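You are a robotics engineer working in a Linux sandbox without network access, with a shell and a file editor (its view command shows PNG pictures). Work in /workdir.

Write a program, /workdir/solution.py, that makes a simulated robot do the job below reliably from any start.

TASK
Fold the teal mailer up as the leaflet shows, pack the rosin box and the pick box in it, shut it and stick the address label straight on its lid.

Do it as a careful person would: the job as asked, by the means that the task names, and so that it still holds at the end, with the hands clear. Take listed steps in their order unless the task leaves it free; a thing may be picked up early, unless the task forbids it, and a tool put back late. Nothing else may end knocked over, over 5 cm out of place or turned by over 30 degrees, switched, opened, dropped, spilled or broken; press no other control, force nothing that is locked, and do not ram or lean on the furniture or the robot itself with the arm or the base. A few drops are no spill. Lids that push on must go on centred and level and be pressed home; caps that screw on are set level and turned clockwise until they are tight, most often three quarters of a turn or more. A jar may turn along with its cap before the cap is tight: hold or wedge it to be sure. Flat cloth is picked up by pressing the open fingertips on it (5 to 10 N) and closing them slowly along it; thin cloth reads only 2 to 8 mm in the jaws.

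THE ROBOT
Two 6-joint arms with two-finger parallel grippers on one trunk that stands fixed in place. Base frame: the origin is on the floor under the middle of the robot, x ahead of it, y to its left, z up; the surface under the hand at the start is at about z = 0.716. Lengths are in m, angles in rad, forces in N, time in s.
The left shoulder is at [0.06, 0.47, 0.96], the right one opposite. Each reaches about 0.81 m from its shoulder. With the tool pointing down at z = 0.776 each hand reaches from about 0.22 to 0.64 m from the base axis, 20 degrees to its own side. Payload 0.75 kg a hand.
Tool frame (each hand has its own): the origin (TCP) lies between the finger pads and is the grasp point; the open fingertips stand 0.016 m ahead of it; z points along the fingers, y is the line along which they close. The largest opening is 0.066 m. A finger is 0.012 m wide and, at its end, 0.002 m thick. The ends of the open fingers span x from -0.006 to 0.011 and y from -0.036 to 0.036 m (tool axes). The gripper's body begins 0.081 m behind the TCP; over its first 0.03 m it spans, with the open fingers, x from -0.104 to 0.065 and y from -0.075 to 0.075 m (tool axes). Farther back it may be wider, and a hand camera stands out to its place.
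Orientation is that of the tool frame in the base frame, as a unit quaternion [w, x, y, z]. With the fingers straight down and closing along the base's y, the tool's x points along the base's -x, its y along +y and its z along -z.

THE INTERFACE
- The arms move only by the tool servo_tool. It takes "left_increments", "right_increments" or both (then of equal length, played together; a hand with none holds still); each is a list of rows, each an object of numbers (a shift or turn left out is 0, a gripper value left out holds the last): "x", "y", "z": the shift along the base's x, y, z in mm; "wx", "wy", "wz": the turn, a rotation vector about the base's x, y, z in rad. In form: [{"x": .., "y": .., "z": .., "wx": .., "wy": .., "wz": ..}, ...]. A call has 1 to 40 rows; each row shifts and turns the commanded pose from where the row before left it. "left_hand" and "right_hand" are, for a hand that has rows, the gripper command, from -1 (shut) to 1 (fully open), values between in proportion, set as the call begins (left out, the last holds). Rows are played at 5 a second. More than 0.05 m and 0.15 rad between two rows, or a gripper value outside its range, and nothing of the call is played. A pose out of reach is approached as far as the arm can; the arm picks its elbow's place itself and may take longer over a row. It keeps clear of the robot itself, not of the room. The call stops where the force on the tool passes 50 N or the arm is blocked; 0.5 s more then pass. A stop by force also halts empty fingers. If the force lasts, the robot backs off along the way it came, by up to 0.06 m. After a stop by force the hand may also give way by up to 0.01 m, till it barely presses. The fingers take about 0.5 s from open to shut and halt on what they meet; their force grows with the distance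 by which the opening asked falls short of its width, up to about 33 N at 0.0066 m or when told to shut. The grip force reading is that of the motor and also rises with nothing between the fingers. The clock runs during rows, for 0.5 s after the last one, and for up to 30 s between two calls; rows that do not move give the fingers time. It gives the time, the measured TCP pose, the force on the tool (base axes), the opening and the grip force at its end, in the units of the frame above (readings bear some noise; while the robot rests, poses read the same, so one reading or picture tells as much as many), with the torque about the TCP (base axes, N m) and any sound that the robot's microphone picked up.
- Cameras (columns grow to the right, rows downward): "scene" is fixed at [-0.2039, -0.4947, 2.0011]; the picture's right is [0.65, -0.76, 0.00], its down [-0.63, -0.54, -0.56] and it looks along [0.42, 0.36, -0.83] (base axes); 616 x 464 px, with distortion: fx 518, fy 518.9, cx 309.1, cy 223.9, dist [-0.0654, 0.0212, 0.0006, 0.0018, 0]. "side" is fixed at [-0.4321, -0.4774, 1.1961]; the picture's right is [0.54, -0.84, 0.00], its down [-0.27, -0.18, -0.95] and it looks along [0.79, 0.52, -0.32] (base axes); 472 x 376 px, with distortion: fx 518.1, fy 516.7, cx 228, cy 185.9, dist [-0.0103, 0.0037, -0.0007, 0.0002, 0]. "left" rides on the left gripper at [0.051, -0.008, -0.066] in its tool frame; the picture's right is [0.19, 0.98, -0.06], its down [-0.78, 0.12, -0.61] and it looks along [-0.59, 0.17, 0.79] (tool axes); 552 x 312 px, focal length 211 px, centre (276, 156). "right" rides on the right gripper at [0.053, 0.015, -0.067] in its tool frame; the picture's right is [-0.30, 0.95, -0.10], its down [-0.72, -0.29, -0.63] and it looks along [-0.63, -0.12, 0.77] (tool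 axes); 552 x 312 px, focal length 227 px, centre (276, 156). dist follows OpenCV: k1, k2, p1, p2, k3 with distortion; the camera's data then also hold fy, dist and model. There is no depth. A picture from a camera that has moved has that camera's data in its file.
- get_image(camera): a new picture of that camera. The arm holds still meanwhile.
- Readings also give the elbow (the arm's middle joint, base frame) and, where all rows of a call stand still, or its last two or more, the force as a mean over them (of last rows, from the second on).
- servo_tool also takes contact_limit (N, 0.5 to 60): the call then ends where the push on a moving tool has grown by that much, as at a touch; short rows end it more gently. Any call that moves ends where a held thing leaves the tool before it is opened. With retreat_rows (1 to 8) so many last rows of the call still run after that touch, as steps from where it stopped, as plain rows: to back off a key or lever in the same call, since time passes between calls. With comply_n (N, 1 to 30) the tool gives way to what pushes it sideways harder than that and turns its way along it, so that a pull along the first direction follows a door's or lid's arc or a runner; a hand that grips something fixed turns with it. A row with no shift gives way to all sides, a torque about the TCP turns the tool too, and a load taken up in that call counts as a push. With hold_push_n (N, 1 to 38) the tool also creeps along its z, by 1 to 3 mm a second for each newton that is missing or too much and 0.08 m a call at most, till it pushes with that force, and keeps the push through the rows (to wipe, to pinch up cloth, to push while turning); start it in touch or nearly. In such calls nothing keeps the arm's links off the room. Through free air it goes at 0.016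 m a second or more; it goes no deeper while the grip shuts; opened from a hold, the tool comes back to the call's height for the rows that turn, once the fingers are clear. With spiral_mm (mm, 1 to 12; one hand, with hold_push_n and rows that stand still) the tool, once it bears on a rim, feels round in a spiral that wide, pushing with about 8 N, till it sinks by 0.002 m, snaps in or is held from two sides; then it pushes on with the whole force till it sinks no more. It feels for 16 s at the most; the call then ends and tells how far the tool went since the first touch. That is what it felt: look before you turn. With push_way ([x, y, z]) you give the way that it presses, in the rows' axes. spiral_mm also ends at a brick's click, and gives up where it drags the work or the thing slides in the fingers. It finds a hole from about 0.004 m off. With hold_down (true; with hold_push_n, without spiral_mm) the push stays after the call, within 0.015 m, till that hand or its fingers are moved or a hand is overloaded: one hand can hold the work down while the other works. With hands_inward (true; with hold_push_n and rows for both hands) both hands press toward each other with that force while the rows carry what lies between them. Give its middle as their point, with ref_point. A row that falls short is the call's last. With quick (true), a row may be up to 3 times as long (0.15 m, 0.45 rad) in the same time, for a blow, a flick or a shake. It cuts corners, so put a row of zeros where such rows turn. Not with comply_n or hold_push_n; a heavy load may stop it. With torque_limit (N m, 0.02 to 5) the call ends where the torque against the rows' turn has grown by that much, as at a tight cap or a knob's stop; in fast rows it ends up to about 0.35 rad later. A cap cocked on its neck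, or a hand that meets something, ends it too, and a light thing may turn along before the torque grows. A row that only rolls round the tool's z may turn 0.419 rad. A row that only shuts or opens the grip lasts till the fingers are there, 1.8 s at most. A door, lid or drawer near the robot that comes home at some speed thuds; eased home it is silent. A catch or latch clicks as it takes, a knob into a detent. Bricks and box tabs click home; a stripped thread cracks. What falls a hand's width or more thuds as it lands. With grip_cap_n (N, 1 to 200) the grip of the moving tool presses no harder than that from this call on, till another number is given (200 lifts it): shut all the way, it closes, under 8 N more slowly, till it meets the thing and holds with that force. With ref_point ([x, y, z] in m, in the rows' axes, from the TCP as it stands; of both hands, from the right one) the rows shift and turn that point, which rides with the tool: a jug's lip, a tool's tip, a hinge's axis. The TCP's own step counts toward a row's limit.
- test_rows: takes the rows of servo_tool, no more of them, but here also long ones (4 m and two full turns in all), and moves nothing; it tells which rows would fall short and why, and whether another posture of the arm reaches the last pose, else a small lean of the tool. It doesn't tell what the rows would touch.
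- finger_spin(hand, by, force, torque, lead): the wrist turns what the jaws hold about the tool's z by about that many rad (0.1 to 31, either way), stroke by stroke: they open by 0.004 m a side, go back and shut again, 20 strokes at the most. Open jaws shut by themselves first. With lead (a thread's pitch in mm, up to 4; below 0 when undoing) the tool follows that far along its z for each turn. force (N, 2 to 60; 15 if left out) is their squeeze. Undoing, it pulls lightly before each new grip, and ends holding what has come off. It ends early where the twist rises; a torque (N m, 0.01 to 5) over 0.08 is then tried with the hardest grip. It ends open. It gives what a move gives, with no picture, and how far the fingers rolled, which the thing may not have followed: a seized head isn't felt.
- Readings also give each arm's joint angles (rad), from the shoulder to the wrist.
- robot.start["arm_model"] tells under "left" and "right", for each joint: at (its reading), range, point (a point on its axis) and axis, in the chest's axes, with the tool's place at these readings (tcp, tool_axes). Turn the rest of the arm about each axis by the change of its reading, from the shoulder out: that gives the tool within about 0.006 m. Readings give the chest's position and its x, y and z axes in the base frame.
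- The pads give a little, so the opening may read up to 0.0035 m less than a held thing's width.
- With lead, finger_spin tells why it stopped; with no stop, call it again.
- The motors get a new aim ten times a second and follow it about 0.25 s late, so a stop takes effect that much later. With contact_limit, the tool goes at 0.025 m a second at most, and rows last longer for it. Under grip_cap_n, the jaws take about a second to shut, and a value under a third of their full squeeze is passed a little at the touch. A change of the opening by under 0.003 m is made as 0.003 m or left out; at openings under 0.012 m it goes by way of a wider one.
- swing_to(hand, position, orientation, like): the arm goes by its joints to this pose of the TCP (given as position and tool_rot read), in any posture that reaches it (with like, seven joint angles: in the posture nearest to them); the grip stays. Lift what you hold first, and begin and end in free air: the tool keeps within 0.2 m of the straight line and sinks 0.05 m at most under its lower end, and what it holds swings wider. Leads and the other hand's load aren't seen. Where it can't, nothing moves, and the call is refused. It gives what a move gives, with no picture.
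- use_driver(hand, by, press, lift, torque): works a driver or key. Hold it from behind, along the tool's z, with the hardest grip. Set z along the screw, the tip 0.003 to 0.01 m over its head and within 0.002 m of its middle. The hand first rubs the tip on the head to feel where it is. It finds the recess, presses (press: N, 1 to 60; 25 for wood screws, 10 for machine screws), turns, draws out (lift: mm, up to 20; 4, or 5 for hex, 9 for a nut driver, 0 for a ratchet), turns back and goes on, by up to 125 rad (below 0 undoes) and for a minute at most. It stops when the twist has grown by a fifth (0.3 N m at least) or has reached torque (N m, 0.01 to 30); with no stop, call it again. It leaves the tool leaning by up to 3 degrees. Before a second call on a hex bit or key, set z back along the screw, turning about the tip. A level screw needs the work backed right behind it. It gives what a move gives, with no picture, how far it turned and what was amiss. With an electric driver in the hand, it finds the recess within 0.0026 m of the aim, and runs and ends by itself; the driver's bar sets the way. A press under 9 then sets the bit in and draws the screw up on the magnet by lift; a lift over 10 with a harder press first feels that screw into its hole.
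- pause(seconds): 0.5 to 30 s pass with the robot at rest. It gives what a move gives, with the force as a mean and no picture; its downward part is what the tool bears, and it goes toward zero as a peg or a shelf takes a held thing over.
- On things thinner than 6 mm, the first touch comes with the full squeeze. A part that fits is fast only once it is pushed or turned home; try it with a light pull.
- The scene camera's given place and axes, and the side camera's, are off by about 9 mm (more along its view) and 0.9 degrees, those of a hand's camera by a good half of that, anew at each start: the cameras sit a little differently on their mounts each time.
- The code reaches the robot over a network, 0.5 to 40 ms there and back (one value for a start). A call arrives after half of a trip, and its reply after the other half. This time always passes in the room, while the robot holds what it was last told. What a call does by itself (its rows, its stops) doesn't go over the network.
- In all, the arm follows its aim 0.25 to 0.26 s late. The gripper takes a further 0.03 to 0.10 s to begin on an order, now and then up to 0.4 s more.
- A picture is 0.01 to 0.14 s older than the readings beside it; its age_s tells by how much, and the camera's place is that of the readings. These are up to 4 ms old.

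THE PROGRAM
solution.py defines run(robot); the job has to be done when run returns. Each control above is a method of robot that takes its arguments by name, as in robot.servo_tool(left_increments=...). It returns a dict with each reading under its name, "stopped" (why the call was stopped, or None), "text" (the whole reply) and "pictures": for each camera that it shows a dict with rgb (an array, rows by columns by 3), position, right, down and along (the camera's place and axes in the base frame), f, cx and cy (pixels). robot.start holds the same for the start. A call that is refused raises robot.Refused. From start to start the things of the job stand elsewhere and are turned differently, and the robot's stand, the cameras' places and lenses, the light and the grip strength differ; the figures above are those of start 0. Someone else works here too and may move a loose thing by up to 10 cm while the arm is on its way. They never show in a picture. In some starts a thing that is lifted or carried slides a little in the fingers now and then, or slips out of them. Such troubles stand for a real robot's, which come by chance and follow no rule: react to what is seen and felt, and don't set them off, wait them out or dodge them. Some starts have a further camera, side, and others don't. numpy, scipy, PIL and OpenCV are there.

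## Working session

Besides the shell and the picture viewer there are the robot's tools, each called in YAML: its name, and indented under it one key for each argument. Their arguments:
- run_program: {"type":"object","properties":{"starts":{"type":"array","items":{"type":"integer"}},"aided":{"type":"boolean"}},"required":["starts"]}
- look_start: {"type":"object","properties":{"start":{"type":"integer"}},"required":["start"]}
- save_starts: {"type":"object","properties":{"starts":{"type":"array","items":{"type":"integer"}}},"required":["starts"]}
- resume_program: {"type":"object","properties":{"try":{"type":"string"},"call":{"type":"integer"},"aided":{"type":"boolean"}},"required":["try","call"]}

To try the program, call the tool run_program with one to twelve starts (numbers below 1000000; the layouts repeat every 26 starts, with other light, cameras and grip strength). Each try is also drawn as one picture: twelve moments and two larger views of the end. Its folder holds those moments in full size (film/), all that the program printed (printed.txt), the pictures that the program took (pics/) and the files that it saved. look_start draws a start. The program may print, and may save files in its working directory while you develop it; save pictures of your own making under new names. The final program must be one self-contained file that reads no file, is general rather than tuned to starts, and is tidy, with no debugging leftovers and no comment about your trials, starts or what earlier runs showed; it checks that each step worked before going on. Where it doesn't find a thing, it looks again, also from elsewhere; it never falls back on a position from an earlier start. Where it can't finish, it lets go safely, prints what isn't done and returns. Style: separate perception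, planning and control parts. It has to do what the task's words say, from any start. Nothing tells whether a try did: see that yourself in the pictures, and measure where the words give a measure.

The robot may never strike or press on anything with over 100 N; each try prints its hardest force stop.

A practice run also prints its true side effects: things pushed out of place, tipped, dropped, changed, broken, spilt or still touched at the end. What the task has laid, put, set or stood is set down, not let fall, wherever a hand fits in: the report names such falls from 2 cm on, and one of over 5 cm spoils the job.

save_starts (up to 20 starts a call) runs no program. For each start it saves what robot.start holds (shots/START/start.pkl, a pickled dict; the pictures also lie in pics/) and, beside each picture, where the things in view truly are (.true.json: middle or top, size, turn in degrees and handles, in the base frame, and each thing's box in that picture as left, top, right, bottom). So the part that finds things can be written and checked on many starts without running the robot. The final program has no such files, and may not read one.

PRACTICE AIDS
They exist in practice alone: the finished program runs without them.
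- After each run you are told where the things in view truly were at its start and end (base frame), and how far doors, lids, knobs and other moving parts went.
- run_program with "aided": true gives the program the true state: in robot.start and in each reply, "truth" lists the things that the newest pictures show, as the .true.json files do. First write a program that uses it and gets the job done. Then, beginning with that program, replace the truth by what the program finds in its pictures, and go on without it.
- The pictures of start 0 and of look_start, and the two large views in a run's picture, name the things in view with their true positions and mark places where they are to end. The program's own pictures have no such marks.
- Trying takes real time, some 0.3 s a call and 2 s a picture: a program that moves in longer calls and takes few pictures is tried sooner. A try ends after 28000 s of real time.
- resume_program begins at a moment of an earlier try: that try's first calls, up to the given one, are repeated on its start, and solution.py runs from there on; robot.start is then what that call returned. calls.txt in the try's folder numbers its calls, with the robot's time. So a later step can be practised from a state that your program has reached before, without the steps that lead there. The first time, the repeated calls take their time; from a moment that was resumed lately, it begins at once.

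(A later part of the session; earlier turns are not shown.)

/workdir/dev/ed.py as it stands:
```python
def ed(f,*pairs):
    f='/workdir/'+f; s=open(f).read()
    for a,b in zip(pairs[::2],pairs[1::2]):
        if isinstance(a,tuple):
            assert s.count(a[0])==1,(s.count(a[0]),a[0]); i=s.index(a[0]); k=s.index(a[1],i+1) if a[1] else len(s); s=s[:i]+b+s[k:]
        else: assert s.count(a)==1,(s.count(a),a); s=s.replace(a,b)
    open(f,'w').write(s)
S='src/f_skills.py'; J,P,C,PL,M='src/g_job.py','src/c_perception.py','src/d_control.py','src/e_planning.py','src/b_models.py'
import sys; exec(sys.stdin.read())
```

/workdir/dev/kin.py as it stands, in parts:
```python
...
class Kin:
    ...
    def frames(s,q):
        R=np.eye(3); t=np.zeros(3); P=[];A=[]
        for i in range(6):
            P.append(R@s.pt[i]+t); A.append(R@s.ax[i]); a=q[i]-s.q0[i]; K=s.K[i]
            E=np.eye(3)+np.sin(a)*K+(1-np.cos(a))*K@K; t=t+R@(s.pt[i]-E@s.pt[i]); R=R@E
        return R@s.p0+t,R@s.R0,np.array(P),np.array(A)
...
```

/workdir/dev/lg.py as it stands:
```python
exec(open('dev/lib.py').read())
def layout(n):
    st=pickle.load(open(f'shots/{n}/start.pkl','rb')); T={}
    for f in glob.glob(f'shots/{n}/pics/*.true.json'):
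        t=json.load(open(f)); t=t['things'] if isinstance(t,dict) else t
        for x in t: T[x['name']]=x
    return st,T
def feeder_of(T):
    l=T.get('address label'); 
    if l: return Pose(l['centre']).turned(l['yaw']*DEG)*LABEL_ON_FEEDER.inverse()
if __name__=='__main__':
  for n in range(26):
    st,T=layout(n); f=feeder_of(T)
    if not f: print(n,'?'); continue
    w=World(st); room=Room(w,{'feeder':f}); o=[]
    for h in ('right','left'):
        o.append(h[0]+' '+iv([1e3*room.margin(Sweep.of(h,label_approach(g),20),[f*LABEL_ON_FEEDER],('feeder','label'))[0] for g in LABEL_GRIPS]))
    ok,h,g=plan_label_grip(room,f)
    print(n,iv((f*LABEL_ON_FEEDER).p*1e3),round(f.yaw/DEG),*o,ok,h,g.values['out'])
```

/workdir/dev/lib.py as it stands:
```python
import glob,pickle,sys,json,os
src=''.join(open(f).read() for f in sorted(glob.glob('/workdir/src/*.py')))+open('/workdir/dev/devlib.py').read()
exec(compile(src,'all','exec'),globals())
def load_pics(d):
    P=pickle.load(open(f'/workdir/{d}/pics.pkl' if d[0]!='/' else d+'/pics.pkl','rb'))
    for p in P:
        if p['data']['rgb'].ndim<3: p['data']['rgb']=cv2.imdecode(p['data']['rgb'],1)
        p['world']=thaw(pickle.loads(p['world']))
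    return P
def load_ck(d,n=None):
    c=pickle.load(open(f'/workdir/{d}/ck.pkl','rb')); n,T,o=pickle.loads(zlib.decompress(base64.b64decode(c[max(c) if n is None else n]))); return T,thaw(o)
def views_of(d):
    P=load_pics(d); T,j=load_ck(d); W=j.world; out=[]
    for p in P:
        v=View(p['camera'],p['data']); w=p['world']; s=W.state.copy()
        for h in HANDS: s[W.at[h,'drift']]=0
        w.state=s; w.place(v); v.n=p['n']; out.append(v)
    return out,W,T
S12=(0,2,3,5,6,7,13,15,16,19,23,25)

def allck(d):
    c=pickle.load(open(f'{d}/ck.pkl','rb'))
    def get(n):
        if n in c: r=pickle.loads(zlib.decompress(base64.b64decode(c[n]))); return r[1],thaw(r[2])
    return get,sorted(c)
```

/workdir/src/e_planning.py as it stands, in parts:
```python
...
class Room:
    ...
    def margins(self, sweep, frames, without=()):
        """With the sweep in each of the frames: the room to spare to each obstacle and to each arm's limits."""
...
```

```bash
cd /workdir && sed -n 440,712p src/f_skills.py; cat dev/b.sh dev/x.sh; cat dev/common.py
```

```text
    def __init__(self, world, arms):
        super().__init__(world, arms)
        self.carried = {}   # for a hand that holds a box: where it took it, and the box's width in mm
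        self.by_edge = False   # whether the blank is to be pushed by its edges, because fingertips slip on it

    def perform(self, step, hand):
        getattr(self, step.skill)(hand, *filter(None, (step.box, step.grip)))

    def drag_tracks(self, hand, ahead, by_edge):
        """The tracks and openings with which a hand can take the mailer along; a track ends with where it lands and where it bears.

        The hand presses on flat card. By the edge, or if its side is up, it pushes astride the corner that trails;
        where a back corner is out of reach, it draws the front one by friction.
        """
        if self.stands(hand):
            corners = [(Place(82, 31, z, out=out, swing=-25, inward=2), 10) for z, out in ((44, 64), (54, 58)) if ahead < 0]
            corners += [(Place(95, -5, z, out=out, twist=33, aside=30, inward=2 if ahead > 0 else 5), -10)
                        for z, out in ((22, 45), (34, 33))]
            return [([corner.moved(x=70, y=y, z=60), corner.moved(x=10, y=y), corner, corner], 60) for corner, y in corners]
        corners, entry = [Place(208, -34 * ahead, -1.5, twist=twist * ahead, press=2, inward=1) for twist in (45, -135) if by_edge], {"x": 210}
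        if self.angle(hand + " outer") + self.angle(hand + " inner") > 15:
            corners, spots = [], [(80, -20, -90)]
        elif self.angle("back") < 10:
            entry, spots = {}, [(x, y, twist) for x, y in ((135, 0), (135, 35), (190, 0), (190, 35), (112, 85), (100, 165))
                                for twist in (90, 130, -90)]
        else:
            spots = [(145, -18, -90), *[(195, -25, twist) for twist in (-90, 90, 130, -130)], (205, 5, 90), (205, 5, 130)]
            spots += [(165, 30, twist) for twist in (90, 130) if self.angle("back") < 50]
        spots = [Place(x, y, 1.5, twist=twist, fore=fore, press=6) for fore in (0, 15) for x, y, twist in spots]
        return ([([*[corner.moved(x=9, y=-9 * ahead, z=z) for z in (100, 14, 0)], corner], 50) for corner in corners] +
                [([spot.but(z=130, **entry), spot.but(z=85), spot.but(z=12), spot, spot], 0) for spot in spots])

    def drag(self, goal):
        """Slide the mailer over the table with both hands. If it does not follow well, the next slide is done the other way."""
        stations, tracks, paths, pushes = way_between(self.world.mailer, goal), {}, {}, {}
        by_edge, self.by_edge = self.by_edge, False
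        for hand in HANDS:
            shift = (stations[0].inverse() * goal)(SIDE[hand] * (0 if self.stands(hand) else 50 * MM) * EX)
            options = self.drag_tracks(hand, 1 if shift[1] > -3 * MM else -1, by_edge)
            (*tracks[hand], spot), opening = roomiest(self.room, hand, options, stations, DRAG_ROOM)
            upright = [station * spot.pose(hand) for station in stations]
            way, lean = unit(upright[-1].p - upright[0].p), 5 * DEG if spot.values["z"] > 0 else 0
            paths[hand] = [pose.nudged(np.r_[0, 0, 0, cross(EZ, way) * lean]) for pose in self.poses(hand, tracks[hand][-1:] * 2) + upright]
            pull = 0.3 + 0.5 * spot.values["press"]
            bearing = [(spot.wrench(hand) @ station.R.T).ravel() for station in stations]
            pushes[hand] = [np.zeros(6), bearing[0], *(bearing + np.r_[pull * way, 0, 0, 0])]
            self.fly(hand, *tracks[hand][:-1], opening=opening)
        self.arms.move(paths, speed=0.06, push=pushes)
        self.world.assume_mailer(goal, 6 * MM, 0.04)
        self.arms.move({hand: paths[hand][-1:] + self.poses(hand, track[::-1]) for hand, track in tracks.items()})
        self.park()
        self.survey(*HANDS)
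        self.by_edge = by_edge != (apart(self.world.mailer, goal) > max(0.55 * apart(stations[0], goal), 15 * MM))

    def take_box(self, hand, name):
        """Grip a box and lift it a little."""
        things, width = self.bench.things, BOXES[name][0] / MM
        self.check(name in things, f"the {name} is not in sight")
        self.give_way(OTHER[hand], things[name])
        for height in (120, 45, 28):
            things[name] = plan_box_grip(self.room, name, things[name], [hand])[2]
            self.at(things[name]).fly(hand, BOX_GRIP.moved(z=height), opening=66)
            self.check(self.bench.trace_box(name, self.arms.look(hand)), f"the {name} is not where it was")
        near = self.at(things[name])
        near.settle(hand, BOX_GRIP.moved(z=23), within=2.5, opening=width + 18)
        near.go(hand, BOX_GRIP, speed=0.06)
        held = self.grip(hand, 0, grip_cap_n=12)
        self.check(abs(held - width) < 8, f"the fingers missed the {name}")
        self.carried[hand] = near.frame, held
        near.go(hand, BOX_GRIP.moved(z=BOX_LIFT), carrying=True)

    def put_box(self, hand, frame):
        """Set the held box down in the frame and draw the hand up."""
        near, width = self.at(frame), self.carried[hand][1]
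        self.check(abs(self.grip(hand, 0) - width) < 5, "a box slipped from the fingers")
        near.go(hand, BOX_GRIP.moved(z=8), BOX_GRIP.but(press=3), speed=0.06, carrying=True)
        self.grip(hand, width + 9, grip_cap_n=200)
        del self.carried[hand]
        near.go(hand, BOX_GRIP.moved(z=75))

    def move_box(self, hand, goal):
        """Carry the held box low over the table and set it down."""
        start = self.world.tip(hand) * BOX_GRIP.moved(z=BOX_LIFT).pose(hand).inverse()
        self.arms.move({hand: [frame * BOX_GRIP.moved(z=BOX_LIFT).pose(hand) for frame in way_between(start, goal)]}, carrying=True)
        self.put_box(hand, goal)
        self.at(goal).go(hand, BOX_GRIP.moved(z=120))

    def pack(self, hand, name):
        self.take_box(hand, name)
        self.fly(hand, BOX_GRIP.moved(x=215, z=BOX_LIFT + 5), carrying=True)
        self.aim(OTHER[hand])
        self.go(hand, BOX_GRIP.moved(x=150, y=-5, z=78), carrying=True)
        seat = self.world.mailer * BOX_SEATS[name]
        self.at(seat).settle(hand, BOX_GRIP.moved(z=76), within=2, carrying=True)
        self.put_box(hand, seat)
        self.grip(hand, 66)
        self.see_packed(hand, name, seat)
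        self.go(hand, BOX_GRIP.moved(x=170, y=-20, z=110))
        self.fly(hand, PARKED)

    def see_packed(self, hand, name, seat):
        self.bench.things[name] = seat
        self.check(self.bench.trace_box(name, self.arms.look(hand)) and self.bench.packed(name), f"the {name} is not in the mailer")

    def see_feeder(self, hand):
        self.check("feeder" in self.bench.things, "the label is not in sight")
        self.give_way(OTHER[hand], self.bench.things["feeder"])
        for _ in range(2):
            label, views = self.bench.things["feeder"] * LABEL_ON_FEEDER, []
            for place in plan_label_views(self.room, hand, label):
                with suppress(Trouble):
                    self.at(label).fly(hand, place, opening=66)
                views.append(self.arms.look(hand))
            if self.bench.trace_label(views):
                return self.bench.things["feeder"]
        raise Trouble("the label is not where it was")

    def nudge_feeder(self, hand):
        """Push the feeder a little away from the robot, with the fingers astride the near corner beside the label.

        The push comes from a finger's upright pad: its sloping back would wedge the feeder onto the table.
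        """
        touch, feeder = Place(50, -77, 62, fore=-11, twist=32, aside=-33), self.bench.things["feeder"]
        arc = plan_nudge(self.room, hand, feeder)
        self.at(feeder).fly(hand, touch.moved(z=60), opening=66)
        self.at(feeder).settle(hand, touch.moved(z=22))
        self.arms.move({hand: [frame * touch.pose(hand) for frame in arc]}, speed=0.04)
        self.bench.things["feeder"] = arc[-1]
        self.at(arc[-1]).go(hand, touch.moved(y=-10), touch.moved(y=-10, z=60))

    def find_label(self, hand):
        for _ in range(3):
            if plan_label_grip(self.room, self.see_feeder(hand))[0]:
                break
            self.nudge_feeder(hand)
        self.fly(hand, PARKED)

    def take_label(self, hand, grip):
        """Take the label's overhanging corner from the side and peel the label off its feeder."""
        near, (over, beside, _) = self.at(self.see_feeder(hand) * LABEL_ON_FEEDER), label_approach(grip)
        near.fly(hand, over, opening=20)
        near.settle(hand, beside)
        near.settle(hand, grip, within=2)
        self.grip(hand, 0)
        near.go(hand, *[grip.moved(y=y, z=z) for y, z in ((2, 15), (8, 35), (20, 60), (20, 90))], speed=0.04)

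    def see_label(self, hand, droop=Pose()):
        """Where this hand's camera sees the label on the lid or, if it hangs over the lid with this droop, where it would land."""
        view = self.arms.look(hand)
        self.world.loosen_mailer(2 * MM, 0.015)
        self.world.see_mailer(view)
        seat = self.world.mailer * LABEL_SEAT
        self.check(self.bench.shows_label(view, seat * droop), "the label is not at the lid")
        pose, _, plain = trace_rectangle([view], seat * droop, LABEL, 0.08)
        return pose * droop.inverse() if plain > 0.3 else seat

    def line_up_label(self, hand, hover):
        """Straighten the held label in the air, since its glue catches at the first touch. Gives the frame of the grip."""
        helper, corner = OTHER[hand], hover.pose(hand).p
        droop = Pose.about(corner, cross(EZ, unit([-SIDE[hand], 0.7, 0])), 14 * DEG) * Pose(corner * EZ)
        self.at(self.world.mailer * LABEL_SEAT).fly(hand, hover.moved(x=75, y=7, z=42, out=-20))
        self.fly(helper, PARKED)
        self.expect({"back": 90, "lid": 91, "tuck": 89, "left wing": 92, "right wing": 92}, 0.5)
        self.survey(helper)
        frame = self.world.mailer * LABEL_SEAT
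        self.at(frame).fly(hand, hover.moved(z=15))
        self.at(frame).fly(helper, LABEL_WATCH, opening=66)
        for _ in range(4):
            self.at(frame).settle(hand, hover.moved(z=8), hover)
            seen = self.see_label(helper, droop)
            error = seen.twist_to(self.world.mailer * LABEL_SEAT) * [1, 1, 0, 0, 0, 1]
            frame = seen.nudged(error) * seen.inverse() * frame
            if np.linalg.norm(error[:2]) < 2.5 * MM and abs(error[5]) < 1.2 * DEG:
                break
        return frame

    def lay_label(self, hand, grip):
        """The label would stick to a finger that lets go of it in the air, so the other hand tacks it down first."""
        self.take_label(hand, grip)
        hover, *landing = (grip.but(z=z, out=out) for z, out in ((36, 84), (26, 82), (18, 77), (10, 70), (3.5, 64)))
        try:
            frame = self.line_up_label(hand, hover)
        except Trouble:
            frame = self.line_up_label(hand, hover)
        helper, seat = OTHER[hand], self.world.mailer * LABEL_SEAT
        tack, loose = Place(15, 7, 0, out=25), landing[-1].but(aside=-3)
        self.at(frame).go(hand, *landing, speed=0.03)
        self.at(seat).go(helper, tack.moved(z=12), opening=40, free=True)
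        self.at(seat).go(helper, tack, tack.but(press=10), speed=0.03)
        self.at(frame).go(hand, loose, opening=6)
        self.at(frame).go(hand, loose.moved(x=25, y=-10), speed=0.02)
        self.at(frame).go(hand, loose.moved(x=80, y=-20, z=50))
        self.fly(hand, PARKED, opening=66)
        self.at(seat).go(helper, tack, tack.moved(z=20))
        self.fly(helper, PARKED, opening=66)

    def press_label(self, hand):
        """Dab all over the label with both fingertips, working away from where it already sticks."""
        self.at(self.world.mailer * LABEL_SEAT).fly(hand, LABEL_WATCH, opening=66)
        label = self.at(self.see_label(hand))
        dabs = [Place(x, y, 0, out=10) for line, x in enumerate(np.linspace(24, -24, 5))
                for y in np.linspace(17, -17, 5) * (-1) ** line]
        label.go(hand, *[dab.but(z=z, press=0 if z else 7) for dab in dabs for z in (5, 4, 0, 0, 5, 5)], opening=42)
        label.go(hand, LABEL_WATCH, opening=66)
        self.fly(hand, PARKED)

    def check_label(self, hand):
        self.at(self.world.mailer * LABEL_SEAT).fly(hand, LABEL_WATCH, opening=66)
        askew = wrap(self.see_label(hand).yaw - self.world.mailer.yaw)
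        self.fly(hand, PARKED)
        self.check(abs(askew) < 5 * DEG, "the label sits askew")


class Rehearsal(Handling):
    """Goes through a step without the robot, to learn how much room it takes."""

    def __init__(self, world):
        super().__init__(copy.deepcopy(world), None)
        self.tracks = {hand: [(PARKED.pose(hand), FULL_OPENING)] for hand in HANDS}

    def sweep(self, step, hand):
        card = card_points(self.world.creases)
        self.perform(step, hand)
        self.expect(step.creases)
        return Sweep(self.tracks, card)

    def drag_sweeps(self, hand):
        return [Sweep.of(hand, track[-1:], opening) for track, opening in self.drag_tracks(hand, 1, False)]

    def go(self, hand, *places, opening=None, **_):
        track, to_mailer = self.tracks[hand], self.world.mailer.inverse()
        track += [(to_mailer * pose, track[-1][1] if opening is None else opening * MM) for pose in self.poses(hand, places)]

    fly = settle = go

    def point(self, hand, place):
        return [place.values[axis] for axis in "xyz"]

    def grip(self, hand, opening, **_):
        return 60

    def force(self, hand):
        return HOLD_FORCE

    def clicks(self):
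        return 0

    def take_box(self, hand, name):
        self.carried[hand] = None, 60

    def see_label(self, *_):
        return self.world.mailer * LABEL_SEAT

    def skip(self, *_, **__):
        pass

    wait = survey = check = see_packed = find_label = take_label = skip


def rehearse(world, steps):
    """For each of the steps in turn: its sweep for each hand that may do it; and each hand's sweeps in sliding the mailer before it."""
    sweeps, drags = [], []
    for step in steps:
        tries = {hand: Rehearsal(world) for hand in step.hands}
        drags.append([tries[step.hands[0]].drag_sweeps(hand) for hand in HANDS])
        sweeps.append({hand: tries[hand].sweep(step, hand) for hand in step.hands})
        world = tries[step.hands[0]].world
    return sweeps, drags


#!/bin/bash
# b.sh "python statements using j" [run dir, call] : build solution.py for the robot
cd /workdir; (cat src/*.py dev/devlib.py dev/common.py; echo "def main(robot):"; echo "    j=begin(robot); $1") > solution.py
if [ -n "$3" ]; then python3 -c "
import pickle;c=pickle.load(open('$2/ck.pkl','rb'))
assert $3 in c,sorted(c)
print('\nSTATE=%r'%c[$3])" >> solution.py; elif [ -n "$2" ]; then echo "STATE='$(tail -1 $2)'" >> solution.py; fi; python3 -m py_compile solution.py
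#!/bin/bash
# x.sh run call : experiment X(j) of /tmp/x.py from a checkpoint
cd /workdir; dev/b.sh "X(j)" runs/$1 $2; cat /tmp/x.py >> solution.py
def sync(w,spread=1): w.assume_creases({n:SPY.T['teal mailer '+t]['now'] for n,t in TN.items() if 'teal mailer '+t in SPY.T},spread)
def now(n): return SPY.T['teal mailer '+TN[n]]['now']
def pp(p): return f"{iv(p.p[:2]*1e3)}/{p.yaw/DEG:.0f}" if p else '-'
def traced(cls,name,show=None):
    f=getattr(cls,name)
    def g(self,*a,**k):
        if not isinstance(self,Rehearsal): SPY.p('#',SPY.n,name,*[pp(x) if isinstance(x,Pose) else x for x in (*a,*k.values()) if isinstance(x,(str,Pose))]); autock(self.arms)
        return f(self,*a,**k)
    g.__name__=name; setattr(cls,name,g)
def steps(j,last=99):
    while j.agenda() and j.done<last: j.do_next_step()
def begin(robot,quick=True):
    global plan_stations
    for n in 'raise_back_wall raise_front_wall fold_back_wall fold_front_wall fold_ears fold_side pinch square_front lock_side fold_tuck fold_wing shut_lid'.split(): traced(Folding,n)
    for n in 'drag take_box put_box pack lay_label press_label find_label nudge_feeder'.split(): traced(Handling,n)
    for n in 'look_around recover'.split(): traced(Job,n)
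    ps,note,init=plan_stations,Bench.note,Trouble.__init__
    def plan_stations(*a):
        r=ps(*a)
        if r[0][0]: SPY.p('  plan',*[h[0].upper()+(pp(s) if s else '') for s,h in r])
        return r
    def _note(self,name,found,least):
        t=SPY.T.get({'feeder':'address label'}.get(name,name)); p=found[1]*LABEL_ON_FEEDER if name=='feeder' else found[1]
        if least!=.35 or found[0]>.28 and t and np.linalg.norm((p.p-t['centre'])[:2])>.015: SPY.p('  note',name,f'{found[0]:.2f}',pp(p),*([f"err {iv((p.p-t['centre'])*1e3)}/{wrap(p.yaw/DEG-t['yaw'],90):.0f}"] if t else []))
        return note(self,name,found,least)
    survey=Hands.survey
    def _survey(self,*h,**k):
        r=survey(self,*h,**k)
        if 'teal mailer' in SPY.T:
            bad={n:now(n) for n,t in TN.items() if 'teal mailer '+t in SPY.T and abs(now(n)-self.angle(n))>(25 if n[-3:] in('ear','top','ner') else 8)}
            if bad: SPY.p('  WRONG',*[f'{SHORT[n]} {self.angle(n):.0f} is {v:.0f}' for n,v in bad.items()])
        else: SPY.p('  est',pp(self.world.mailer),*[f'{SHORT[n]}={self.angle(n):.0f}' for n in TN if abs(self.angle(n))>3])
        return r
    def _init(self,*a):
        init(self,*a); SPY.p('TROUBLE',SPY.n,*a,'<',*[f.name for f in traceback.extract_stack()[::-1] if f.name not in 'g _init check move _move go fly settle reach'.split()][:2])
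    Bench.note,Hands.survey,Trouble.__init__=_note,_survey,_init
    j=restore() if 'STATE' in globals() else Job(robot)
    SPY.job=j; SPY.world=j.world; return j
def ft(j,h):
    w=j.world; t=w.mailer.inverse()*w.tip(h); o=w.opening[h]/2; SPY.p('   tips',(t([[0,-o,0],[0,o,0]])*1e3).round(1).tolist(),'ff',j.arms.reading[h+'_finger_force'])
```

```bash
cd /workdir && python3 dev/ed.py <<'E'
ed(PL,'''    return max((frames[index] for index in costs.argsort()[:40]), key=carrying_room)''','''    return max((frames[index] for index in costs.argsort()[:40] if margins[index] > 0), key=carrying_room, default=None)''')
E
grep -n "^#" runs/117_start271/log.txt | sed -n 1,30p | cut -c1-60 | tr '\n' ';'; dev/b.sh "steps(j,8)" runs/117_start271 287
```

```text
40:# 43 look_around;55:# 59 take_box left pick box;67:# 70 put_box left 478,344/174;73:# 75 take_box left rosin box;85:# 86 put_box left 318,360/53;91:# 91 drag 390,-20/-88;99:# 101 drag 370,20/-90;107:# 111 raise_back_wall right;112:# 115 pinch right fore;139:# 144 raise_front_wall left;140:# 144 pinch left fore;168:# 178 fold_back_wall right;183:# 197 fold_front_wall left;202:# 221 drag 385,0/-90;210:# 231 fold_ears left;234:# 259 fold_ears right;258:# 287 fold_side left;259:# 287 pinch left out;288:# 320 square_front left;292:# 323 lock_side left;310:# 339 recover;317:# 347 look_around;334:# 369 fold_side left;354:# 389 recover;361:# 397 look_around;379:# 419 drag 385,0/-90;388:# 429 fold_side left;408:# 449 recover;415:# 457 look_around;433:# 479 drag 370,0/-90;
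```

resume_program:
  try: "117_start271"
  call: 287
  aided: true

```text
start 271: the program ran to its end; ended at 855 s after 115 calls; force stops 0; side effects: none; picture: runs/118_start271/film.png
truly, at the start (base frame, m): teal mailer middle [0.294, -0.059, 0.724], turned -71.0 degrees; rosin box middle [0.319, 0.177, 0.733], turned -129.0 degrees; teal mailer inside top [0.298, -0.058, 0.726], turned -71.0 degrees; pick box middle [0.415, 0.198, 0.733], turned 173.0 degrees; address label middle [0.317, -0.439, 0.798], turned -86.0 degrees; teal mailer right wall top middle [0.345, -0.21, 0.724], turned to 0.0 degrees (shut 90.0, open 0.0); teal mailer right inner wall middle [0.356, -0.243, 0.724], turned to 0.0 degrees (shut 90.0, open 0.0); teal mailer right outer wall middle [0.334, -0.177, 0.724], turned to -0.0 degrees (shut 90.0, open 0.0); teal mailer right back ear middle [0.41, -0.14, 0.724], turned to 0.0 degrees (shut 90.0, open 0.0); teal mailer right front ear middle [0.251, -0.194, 0.724], turned to -0.0 degrees (shut 90.0, open 0.0); teal mailer left outer wall middle [0.254, 0.06, 0.724], turned to -0.0 degrees (shut 90.0, open 0.0); teal mailer left wall top middle [0.243, 0.093, 0.724], turned to 0.0 degrees (shut 90.0, open 0.0); teal mailer left back ear middle [0.338, 0.076, 0.724], turned to 0.0 degrees (shut 90.0, open 0.0); teal mailer left inner wall middle [0.232, 0.125, 0.724], turned to 0.0 degrees (shut 90.0, open 0.0); teal mailer left front ear middle [0.178, 0.022, 0.724], turned to -0.0 degrees (shut 90.0, open 0.0); label feeder middle [0.357, -0.437, 0.76], turned -86.0 degrees
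truly, at the end (base frame, m): teal mailer middle [0.399, 0.0, 0.724], turned -89.0 degrees; rosin box middle [0.32, 0.364, 0.733], turned -129.0 degrees; teal mailer inside top [0.403, 0.0, 0.726], turned -89.0 degrees; pick box middle [0.479, 0.346, 0.733], turned 174.0 degrees; address label middle [0.317, -0.439, 0.798], turned -86.0 degrees; teal mailer left lid wing middle [0.453, 0.105, 0.84], turned to 0.8 degrees (shut 90.0, open 0.0); teal mailer right lid wing middle [0.454, -0.105, 0.84], turned to 1.2 degrees (shut 90.0, open 0.0); teal mailer left wall top middle [0.398, 0.09, 0.787], turned to 93.4 degrees (shut 90.0, open 0.0); teal mailer right wall top middle [0.4, -0.09, 0.788], turned to 80.2 degrees (shut 90.0, open 0.0); teal mailer left outer wall middle [0.398, 0.093, 0.756], turned to 89.6 degrees (shut 90.0, open 0.0); teal mailer right outer wall middle [0.4, -0.094, 0.756], turned to 89.7 degrees (shut 90.0, open 0.0); teal mailer right inner wall middle [0.4, -0.087, 0.757], turned to 99.8 degrees (shut 90.0, open 0.0); teal mailer left inner wall middle [0.398, 0.086, 0.756], turned to 86.0 degrees (shut 90.0, open 0.0); label feeder middle [0.357, -0.437, 0.76], turned -86.0 degrees; teal mailer front wall middle [0.345, -0.001, 0.756], turned to 89.4 degrees (shut 90.0, open 0.0); teal mailer tuck flap middle [0.454, 0.0, 0.92], turned to -0.0 degrees (shut 90.0, open 0.0)
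truly, parts that move: teal mailer right wall top turns from 90 (shut) to 0 (open) degrees: 0 at the start, -0.5 to 94.5 on the way, 80.2 at the end; teal mailer right inner wall turns from 90 (shut) to 0 (open) degrees: 0 at the start, 0 to 119.3 on the way, 99.8 at the end; teal mailer right outer wall turns from 90 (shut) to 0 (open) degrees: -0 at the start, -0.1 to 90.5 on the way, 89.7 at the end; teal mailer right back ear turns from 90 (shut) to 0 (open) degrees: 0 at the start, -31.5 to 166.2 on the way, 89.5 at the end; teal mailer right front ear turns from 90 (shut) to 0 (open) degrees: -0 at the start, -28.9 to 165.6 on the way, 89.5 at the end; teal mailer left outer wall turns from 90 (shut) to 0 (open) degrees: -0 at the start, -0.1 to 91.4 on the way, 89.6 at the end; teal mailer left wall top turns from 90 (shut) to 0 (open) degrees: 0 at the start, -0.2 to 96.8 on the way, 93.4 at the end; teal mailer left back ear turns from 90 (shut) to 0 (open) degrees: 0 at the start, -33.8 to 166.7 on the way, 89.5 at the end
```

```bash
cd /workdir && ls runs | tail -1; cat dev/l.sh; dev/l.sh $(ls runs | tail -1) 287 345
```

```text
118_start271
#!/bin/bash
# l.sh dir first last : log lines of these calls
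D=$1; [ -d "$D" ] || D=/workdir/runs/$1
awk -v a=$2 -v b=$3 '{ if ($1 ~ /^[0-9]+$/) n=$1; else if ($1=="#") n=$2; if (n>=a && n<=b) print }' $D/log.txt | grep -v "pause \[''\]\|pause \[\]" | sed 's/(the readings are from.*//; s/head pan, tilt: \[[^]]*\]//' | cut -c1-${CUT:-170}
# 287 fold_side left
# 287 pinch left out
288 L -194,-1,31 e-2,-1,0 w66.0 | front=85 back=84? LFE=95 LBE=94 LT=1 LW=1 RFE=94 RBE=94? RW=1 M390,-2,724/-90 R320,364,733/-129 P479,346,733/174 A317,-439,798/-86
  see 545/759 539/751 err -2,1/0.7
292 L -192,0,7 |
293 L -192,-2,1 F5,4,19 |
294 L -195,-4,1 e-3,-4,2 | M389,0,724/-89
295 L -196,-5,0 e-4,-5,0 F2,4,20 |
296 L -195,-6,0 e-3,-6,0 F4,4,21 w61.4 | M388,1,724/-89
297 L -189,-3,13 e-5,-3,0 F-13,-12,32 w60.4 | LI=25 M389,-2,724/-90
298 L -189,-3,13 e-5,-3,0 F-14,-11,32 |
299 L -197,0,75 w66.0 | LI=8 M390,-5,724/-90
300 L -194,-7,51 |
301 R 146,0,14 w59.7 |
302 R 146,0,6 F1,-1,23 | M391,-4,724/-90
303 R 146,1,6 F-1,-3,30 | RT=1
304 R 146,1,6 F4,-7,33 |
  see 407/659 406/658 err -2,1/0.1
308 L -196,-8,5 |
309 L -173,-7,41 e-6,1,0 | LT=13 LI=30
310 L -177,-6,48 e-2,2,1 w32.3 | LO=2 LT=10 LI=45
311 L -173,-7,47 w2.0 | LT=13 LI=62
312 L -92,-7,105 e-2,1,5 | LO=70 LT=6 LI=44 M392,-4,724/-90
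313 L -207,-21,137 w50.2 | LT=1 LI=33
314 L -201,14,61 w14.2 | LO=30
315 L -61,15,70 e1,0,-4 F-3,-4,16 | LFE=105 LBE=103 LO=91 LT=35 LI=65
316 L -62,16,64 e0,1,-4 F3,-7,28 w14.5 | LFE=89 LBE=89 LO=88 LT=95 LI=29
318 L -211,-15,145 | front=86 back=86 LT=57 LI=39
  see 390/711 432/634 337/717 err -2,1/-0.1 LO-39
  WRONG LO 49 is 88
# 321 square_front left
322 L -36,-57,52 w44.2 | LO=49
323 L -34,-50,54 | front=89
324 L -118,-48,130 |
# 324 lock_side left
325 L -158,-5,67 w50.2 |
326 L -72,-3,55 e1,1,2 | LBE=94 LO=87 LT=59 LI=42
327 L -72,-2,41 | LO=88 LT=76 LI=53
328 L -85,-2,27 e2,-1,1 w42.2 | LBE=89 LO=89 LT=91 LI=67
329 L -89,-2,28 e3,0,3 w31.7 | LFE=90 LBE=90 LT=82 LI=86 stopped in row 3 (left hand): the held thing left the tool; the commanded pose is now the measured one
330 R 144,2,6 F0,-6,29 | M392,-4,725/-90
331 L -91,-3,28 e3,0,2 w26.1 | LBE=89 LO=90 LT=71 LI=103 M392,-4,724/-90 stopped in row 3 (left hand): the held thing left the tool; the commanded pose is now the measure
332 R 144,2,6 F0,-6,29 | M393,-4,724/-90
333 L -90,-3,33 e5,-1,7 w14.9 | LBE=90 LT=60 LI=119 RO=2 M393,-4,728/-90/tilt2
334 L -92,-3,26 e3,-1,0 w17.2 | LT=69 LI=111 M393,-4,724/-90
335 L -92,-3,26 e3,-1,0 F8,3,15 | LT=73 LI=108
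336 L -92,-3,25 e3,-1,-1 F6,0,20 w17.8 | LT=81 LI=99 M392,-4,724/-90 heard: click, click
337 L -92,-4,29 e3,-1,-1 | RO=1 M392,-4,727/-90/tilt2
338 L -90,-4,28 e-1,-1,-4 w40.3 | LI=98 M392,-4,724/-90
339 L -131,-22,117 e-1,-2,-3 | M393,-4,724/-90
340 L -226,-72,147 e-1,0,-3 w66.0 | back=88
341 R 152,-1,103 e1,-1,-2 | M393,-5,724/-90
342 R 226,-73,146 e1,-1,-4 w65.7 |
  see 1000/1176 1003/1183 err -2,2/-0.1
```

```bash
cd /workdir && cp -r src /tmp/src_bak13 && dev/l.sh 118_start271 360 385 | grep -v "see " | head -24; head -5 dev/hh.py dev/plans.py | cut -c1-200; python3 dev/hh.py 2>&1 | tail -22; dev/b.sh "steps(j,8)" runs/117_start278 271
```

```text
360 L -72,-14,78 e0,-2,-1 w50.2 |
361 L -72,-14,67 e0,-2,-2 F-1,-4,21 w49.8 | LT=95 LI=86 M395,-1,724/-90
362 L -72,-13,67 e0,-1,-2 F1,-4,31 | M395,-1,724/-89
363 L -72,-13,66 e0,-1,-3 F-3,-9,36 |
367 R 195,-9,5 | M396,-1,724/-89
368 R 173,-8,41 e6,1,0 | LT=94 RT=14 RI=29
369 R 177,-6,48 e1,2,1 w32.3 | RO=6 RT=9 RI=40 M397,0,724/-89
370 R 171,-6,47 e-1,2,2 w2.0 | RO=3 RT=12 RI=60
371 R 92,-7,104 e2,1,4 | RO=70 RT=7 RI=42
372 R 207,-20,137 w49.8 | RT=1 RI=30
373 R 201,15,61 w13.9 | RO=30
374 R 62,16,73 F3,-6,18 | RO=90 RT=33 RI=67
375 R 63,17,66 e1,2,-2 F5,-12,33 | RBE=93 RO=86 RT=94 RI=12
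377 R 213,-15,144 | RFE=92? RBE=91? RT=55 RI=36
  WRONG RO 50 is 86
# 380 lock_side right
381 R 159,-6,66 w49.8 | RFE=91 RBE=90 RO=47 M397,-1,724/-89
382 R 75,-5,53 w50.2 | RFE=92 RBE=94 RO=83 RT=65 RI=42
383 R 73,-3,41 w49.8 | RO=87 RT=79 RI=52
384 R 86,-3,27 e-2,-1,1 w41.9 | RFE=89 RBE=90 RO=89 RT=93 RI=66
385 R 88,-3,29 e-3,-1,3 w33.7 | RBE=89 RT=83 RI=83 stopped in row 3 (right hand): the held thing left the tool; the commanded pose is now the measured one
==> dev/hh.py <==
# clearance between the two hands through all steps (rehearsal)
exec(open('dev/lib.py').read())
from scipy.spatial import ConvexHull
import sys
def parts(opening):

==> dev/plans.py <==
__name__='x'; exec(open('dev/lg.py').read())
import re as _re
def leaflet(n):
    for d in glob.glob('shots/*'):
        if int(d[6:])%26==n:
Traceback (most recent call last):
  File "/workdir/dev/hh.py", line 33, in <module>
    for s in j.agenda():
             ~~~~~~~~^^
  File "all", line 2148, in agenda
  File "all", line 1509, in angle
AttributeError: 'Job' object has no attribute 'world'. Did you mean: 'hold'?
```

resume_program:
  try: "117_start278"
  call: 271
  aided: true

```text
start 278: the program ran to its end; ended at 823 s after 113 calls; force stops 0; side effects: none; picture: runs/119_start278/film.png
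truly, at the start (base frame, m): teal mailer middle [0.282, 0.036, 0.713], turned -102.0 degrees; rosin box middle [0.249, 0.34, 0.723], turned -72.0 degrees; teal mailer inside top [0.286, 0.036, 0.714], turned -102.0 degrees; pick box middle [0.372, 0.293, 0.721], turned 106.0 degrees; address label middle [0.27, -0.323, 0.786], turned -83.0 degrees; teal mailer right back ear middle [0.34, -0.093, 0.713], turned to 0.0 degrees (shut 90.0, open 0.0); teal mailer back wall middle [0.366, 0.018, 0.713], turned to -0.0 degrees (shut 90.0, open 0.0); teal mailer right lid wing middle [0.426, -0.102, 0.713], turned to 0.0 degrees (shut 90.0, open 0.0); teal mailer lid middle [0.448, 0.0, 0.713], turned to -0.0 degrees (shut 90.0, open 0.0); teal mailer right outer wall middle [0.256, -0.086, 0.713], turned to -0.0 degrees (shut 90.0, open 0.0); teal mailer right wall top middle [0.248, -0.12, 0.713], turned to 0.0 degrees (shut 90.0, open 0.0); teal mailer right inner wall middle [0.241, -0.153, 0.713], turned to 0.0 degrees (shut 90.0, open 0.0); teal mailer tuck flap middle [0.526, -0.017, 0.713], turned to -0.0 degrees (shut 90.0, open 0.0); teal mailer left back ear middle [0.389, 0.13, 0.713], turned to 0.0 degrees (shut 90.0, open 0.0); teal mailer right front ear middle [0.176, -0.057, 0.713], turned to -0.0 degrees (shut 90.0, open 0.0); teal mailer front wall middle [0.199, 0.054, 0.713], turned to 0.0 degrees (shut 90.0, open 0.0)
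truly, at the end (base frame, m): teal mailer middle [0.392, 0.015, 0.713], turned -92.0 degrees; rosin box middle [0.249, 0.34, 0.723], turned -72.0 degrees; teal mailer inside top [0.396, 0.015, 0.714], turned -92.0 degrees; pick box middle [0.367, 0.363, 0.721], turned 106.0 degrees; address label middle [0.27, -0.323, 0.786], turned -83.0 degrees; label feeder middle [0.31, -0.318, 0.749], turned -83.0 degrees; teal mailer left lid wing middle [0.451, 0.118, 0.828], turned to 0.6 degrees (shut 90.0, open 0.0); teal mailer right lid wing middle [0.442, -0.093, 0.828], turned to 0.6 degrees (shut 90.0, open 0.0); teal mailer left wall top middle [0.396, 0.105, 0.775], turned to 95.0 degrees (shut 90.0, open 0.0); teal mailer right wall top middle [0.388, -0.075, 0.776], turned to 80.7 degrees (shut 90.0, open 0.0); teal mailer left outer wall middle [0.396, 0.108, 0.744], turned to 89.6 degrees (shut 90.0, open 0.0); teal mailer right outer wall middle [0.388, -0.078, 0.744], turned to 89.7 degrees (shut 90.0, open 0.0); teal mailer left inner wall middle [0.396, 0.102, 0.744], turned to 85.2 degrees (shut 90.0, open 0.0); teal mailer right inner wall middle [0.388, -0.072, 0.746], turned to 99.4 degrees (shut 90.0, open 0.0); teal mailer tuck flap middle [0.447, 0.013, 0.908], turned to 0.0 degrees (shut 90.0, open 0.0); teal mailer front wall middle [0.338, 0.017, 0.744], turned to 89.4 degrees (shut 90.0, open 0.0)
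truly, parts that move: teal mailer right back ear turns from 90 (shut) to 0 (open) degrees: 0 at the start, -32.5 to 169 on the way, 89.5 at the end; teal mailer back wall turns from 90 (shut) to 0 (open) degrees: -0 at the start, -0 to 149.5 on the way, 89.4 at the end; teal mailer right lid wing turns from 90 (shut) to 0 (open) degrees: 0 at the start, -1.3 to 1.5 on the way, 0.6 at the end; teal mailer lid turns from 90 (shut) to 0 (open) degrees: -0 at the start, -1.8 to 1.5 on the way, 0.5 at the end; teal mailer right outer wall turns from 90 (shut) to 0 (open) degrees: -0 at the start, -0.1 to 90.5 on the way, 89.7 at the end; teal mailer right wall top turns from 90 (shut) to 0 (open) degrees: 0 at the start, -0.4 to 98.4 on the way, 80.7 at the end; teal mailer right inner wall turns from 90 (shut) to 0 (open) degrees: 0 at the start, -0.1 to 119.4 on the way, 99.4 at the end; teal mailer tuck flap turns from 90 (shut) to 0 (open) degrees: -0 at the start, -0 to -0 on the way, 0 at the end
```

```bash
cd /workdir && ls runs | tail -1; dev/l.sh $(ls runs | tail -1) 271 400 | grep "LO=\|RO=\|^#\|TROUBLE\|click\|LI=\|RI=" | cut -c1-130
```

```text
119_start278
# 271 fold_side left
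# 271 pinch left out
281 L -191,-3,14 e-7,-3,1 F-16,-16,34 w60.0 | LI=25 M385,18,713/-92
283 L -197,0,74 w66.0 | LI=8 M387,13,713/-93
293 L -171,-7,43 e-4,1,1 | LT=14 LI=32
294 L -176,-7,48 w32.2 | LO=5 LT=8 LI=44 M388,12,713/-93
295 L -172,-8,46 w2.1 | LT=12 LI=63 M387,12,713/-93
296 L -93,-8,104 e-3,0,4 | LO=69 LT=6 LI=45 M388,12,713/-93
297 L -206,-22,137 w50.6 | LT=1 LI=33
298 L -201,15,62 w14.5 | LO=30
299 L -62,16,73 F-3,-5,19 | LFE=102 LBE=100 LO=91 LT=33 LI=67
300 L -62,17,67 e0,2,-1 F-1,-11,33 w15.0 | LFE=97 LBE=95 LO=88 LT=88 LI=16
302 L -213,-16,146 w14.5 | front=86 back=85 LFE=95? LBE=93? LT=53 LI=38
# 305 square_front left
306 L -36,-58,52 e-1,-1,-2 w44.4 | LFE=93 LBE=92 LO=48
# 308 lock_side left
310 L -76,-3,53 e-3,1,0 | LBE=94 LO=83 LT=64 LI=44
311 L -73,-2,41 | LBE=93 LO=87 LT=76 LI=54
312 L -87,-1,27 w41.4 | LFE=89 LBE=89 LO=89 LT=91 LI=70
313 L -89,-2,30 e3,0,4 w33.4 | LT=85 LI=82 RO=1 M388,12,714/-93/tilt1
314 L -91,-2,30 e4,1,4 w25.8 | LFE=90 LBE=90 LO=90 LT=73 LI=100 M388,13,714/-93/tilt1 stopped in row 3 (left hand): the held thing
316 L -92,-1,32 e3,2,6 w15.4 | LT=60 LI=120 RO=1 M389,13,714/-93/tilt1
317 L -93,-1,29 e2,1,3 w16.6 | LT=65 LI=115 M389,13,713/-93
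318 L -93,-1,29 e2,1,3 F11,4,19 | LT=68 LI=112
319 L -92,-1,28 e2,1,2 F7,2,23 | LT=78 LI=102
320 L -93,-1,27 e2,1,1 F6,1,28 | LT=80 LI=100 heard: click, click
321 L -92,-1,31 e3,1,1 w16.3 | RO=1 M389,13,715/-93/tilt1
322 L -90,-5,28 e-1,-2,-4 w40.5 | LI=99 M389,13,713/-93
# 330 fold_side right
# 330 pinch right out
340 R 190,-2,12 e6,-2,0 F15,-12,31 w59.8 | RI=25 M387,9,713/-93
342 R 197,0,74 w65.8 | RI=8 M389,14,713/-93
351 R 195,-7,5 | LI=86
352 R 174,-6,40 e7,2,-2 | RT=12 RI=29
353 R 178,-5,46 e2,3,-1 w32.2 | RO=1 RT=7 RI=47 M391,15,713/-92
354 R 172,-6,48 e0,2,2 w2.1 | RT=13 RI=62
355 R 93,-7,105 e3,1,4 | RO=67 RT=7 RI=46
356 R 208,-20,137 w49.7 | RT=1 RI=33
357 R 203,14,60 e3,-1,-2 w13.6 | RO=28
358 R 64,18,72 e2,3,-2 F3,-4,17 | RO=90 RT=33 RI=69 M392,15,713/-92
359 R 62,18,65 e0,3,-3 F2,-9,29 w13.8 | RFE=93 RBE=91 RO=88 RT=96 RI=29
361 R 213,-17,145 e1,-2,1 | RFE=90? RBE=90? RT=58 RI=38
# 364 lock_side right
365 R 160,-4,66 w49.7 | RFE=89 RBE=89 RO=50
366 R 76,-3,53 e2,1,-1 | RBE=96 RO=82 RT=64 RI=44
367 R 73,-2,41 | RBE=95 RO=87 RT=77 RI=53
368 R 87,-1,27 w41.6 | RFE=90 RBE=90 RO=89 RT=92 RI=68
369 R 89,-2,27 e-3,0,2 F-14,8,-5 w33.8 | RFE=89 RBE=89 RT=86 RI=79
370 R 91,-2,28 e-3,0,2 w26.7 | RT=74 RI=97
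371 R 91,-2,30 e-3,1,4 w15.2 | RFE=90 RBE=90 RO=90 RT=60 RI=119
372 R 92,-2,29 e-3,0,3 w16.1 | RT=64 RI=116
373 R 92,-2,29 e-3,0,3 F-10,3,16 w16.6 | LT=95 RT=69 RI=111
374 R 92,-2,27 e-3,1,1 F-11,4,26 | RT=80 RI=100 heard: click, click
376 R 91,-4,31 e2,-1,-1 w40.5 | LI=85 RI=99 M392,15,713/-92
```

```bash
cd /workdir && ls /tmp/src_bak13 && diff -rq src /tmp/src_bak13; cat dev/hh.py
```

```text
a_geometry.py
b_models.py
c_perception.py
d_control.py
e_planning.py
f_skills.py
g_job.py
# clearance between the two hands through all steps (rehearsal)
exec(open('dev/lib.py').read())
from scipy.spatial import ConvexHull
import sys
def parts(opening):
    h=hand_hull(opening); n=len(h)//2; a,b=h[:n],h[n:]
    return [a[:8],b[:8],np.vstack([a[8:20],b[8:20]]),np.vstack([a[20:22],b[20:22],[[.02,s*.022,z] for s in(-1,1) for z in(-.084,-.103)]]),
            np.vstack([a[22:28],b[22:28],[[-.02,s*.025,z] for s in(-1,1) for z in(-.109,-.15)]]),np.vstack([a[28:],b[28:]])]
def dense(P):
    o=[P]
    for i in range(len(P)):
        for j in range(i): o.append(P[i]+np.linspace(0,1,int(np.linalg.norm(P[i]-P[j])/.007)+2)[:,None]*(P[j]-P[i]))
    o=np.vstack(o); return o[np.unique(np.round(o/.005),axis=0,return_index=True)[1]]
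D={}
def body(o):
    k=round(o*200)
    if k not in D: D[k]=np.vstack([dense(p) for p in parts(k/200)])
    return D[k]
class R2(Rehearsal):
    def go(self,hand,*places,opening=None,**_):
        n=len(self.tracks[hand]); Rehearsal.go(self,hand,*places,opening=opening)
        tr=self.tracks[hand]; op,oo=self.tracks[OTHER[hand]][-1]; tree=cKDTree(op(body(oo))); best=(9,)
        for (a,_),(b,o) in zip(tr[n-1:],tr[n:]):
            for s in np.linspace(0,1,int(np.linalg.norm(a.p-b.p)/.01)+2):
                p=a.toward(b,s); d=tree.query(p(body(o)),distance_upper_bound=.06)[0]
                if d.min()<best[0]: best=(d.min(),iv(p.p*1e3),iv(body(o)[d.argmin()]*1e3),iv(op.p*1e3))
        if best[0]<.03:
            f=traceback.extract_stack()[-2]; print(f'   {best[0]*1e3:.0f} mm',hand,'at',best[1],'part',best[2],'other at',best[3],f.name,f.lineno)
    fly=settle=go
import pickle,traceback
st=pickle.load(open('shots/0/start.pkl','rb')); w=World(st); w.assume_mailer(Pose([.37,0,.72]).turned(-np.pi/2),.001,.001)
j=Job.__new__(Job); j.bench=None; j.done=0
for s in j.agenda():
    for h in s.hands[::-1]:
        print(s.words,h); r=R2(w); r.sweep(s,h)
    w=r.world
```

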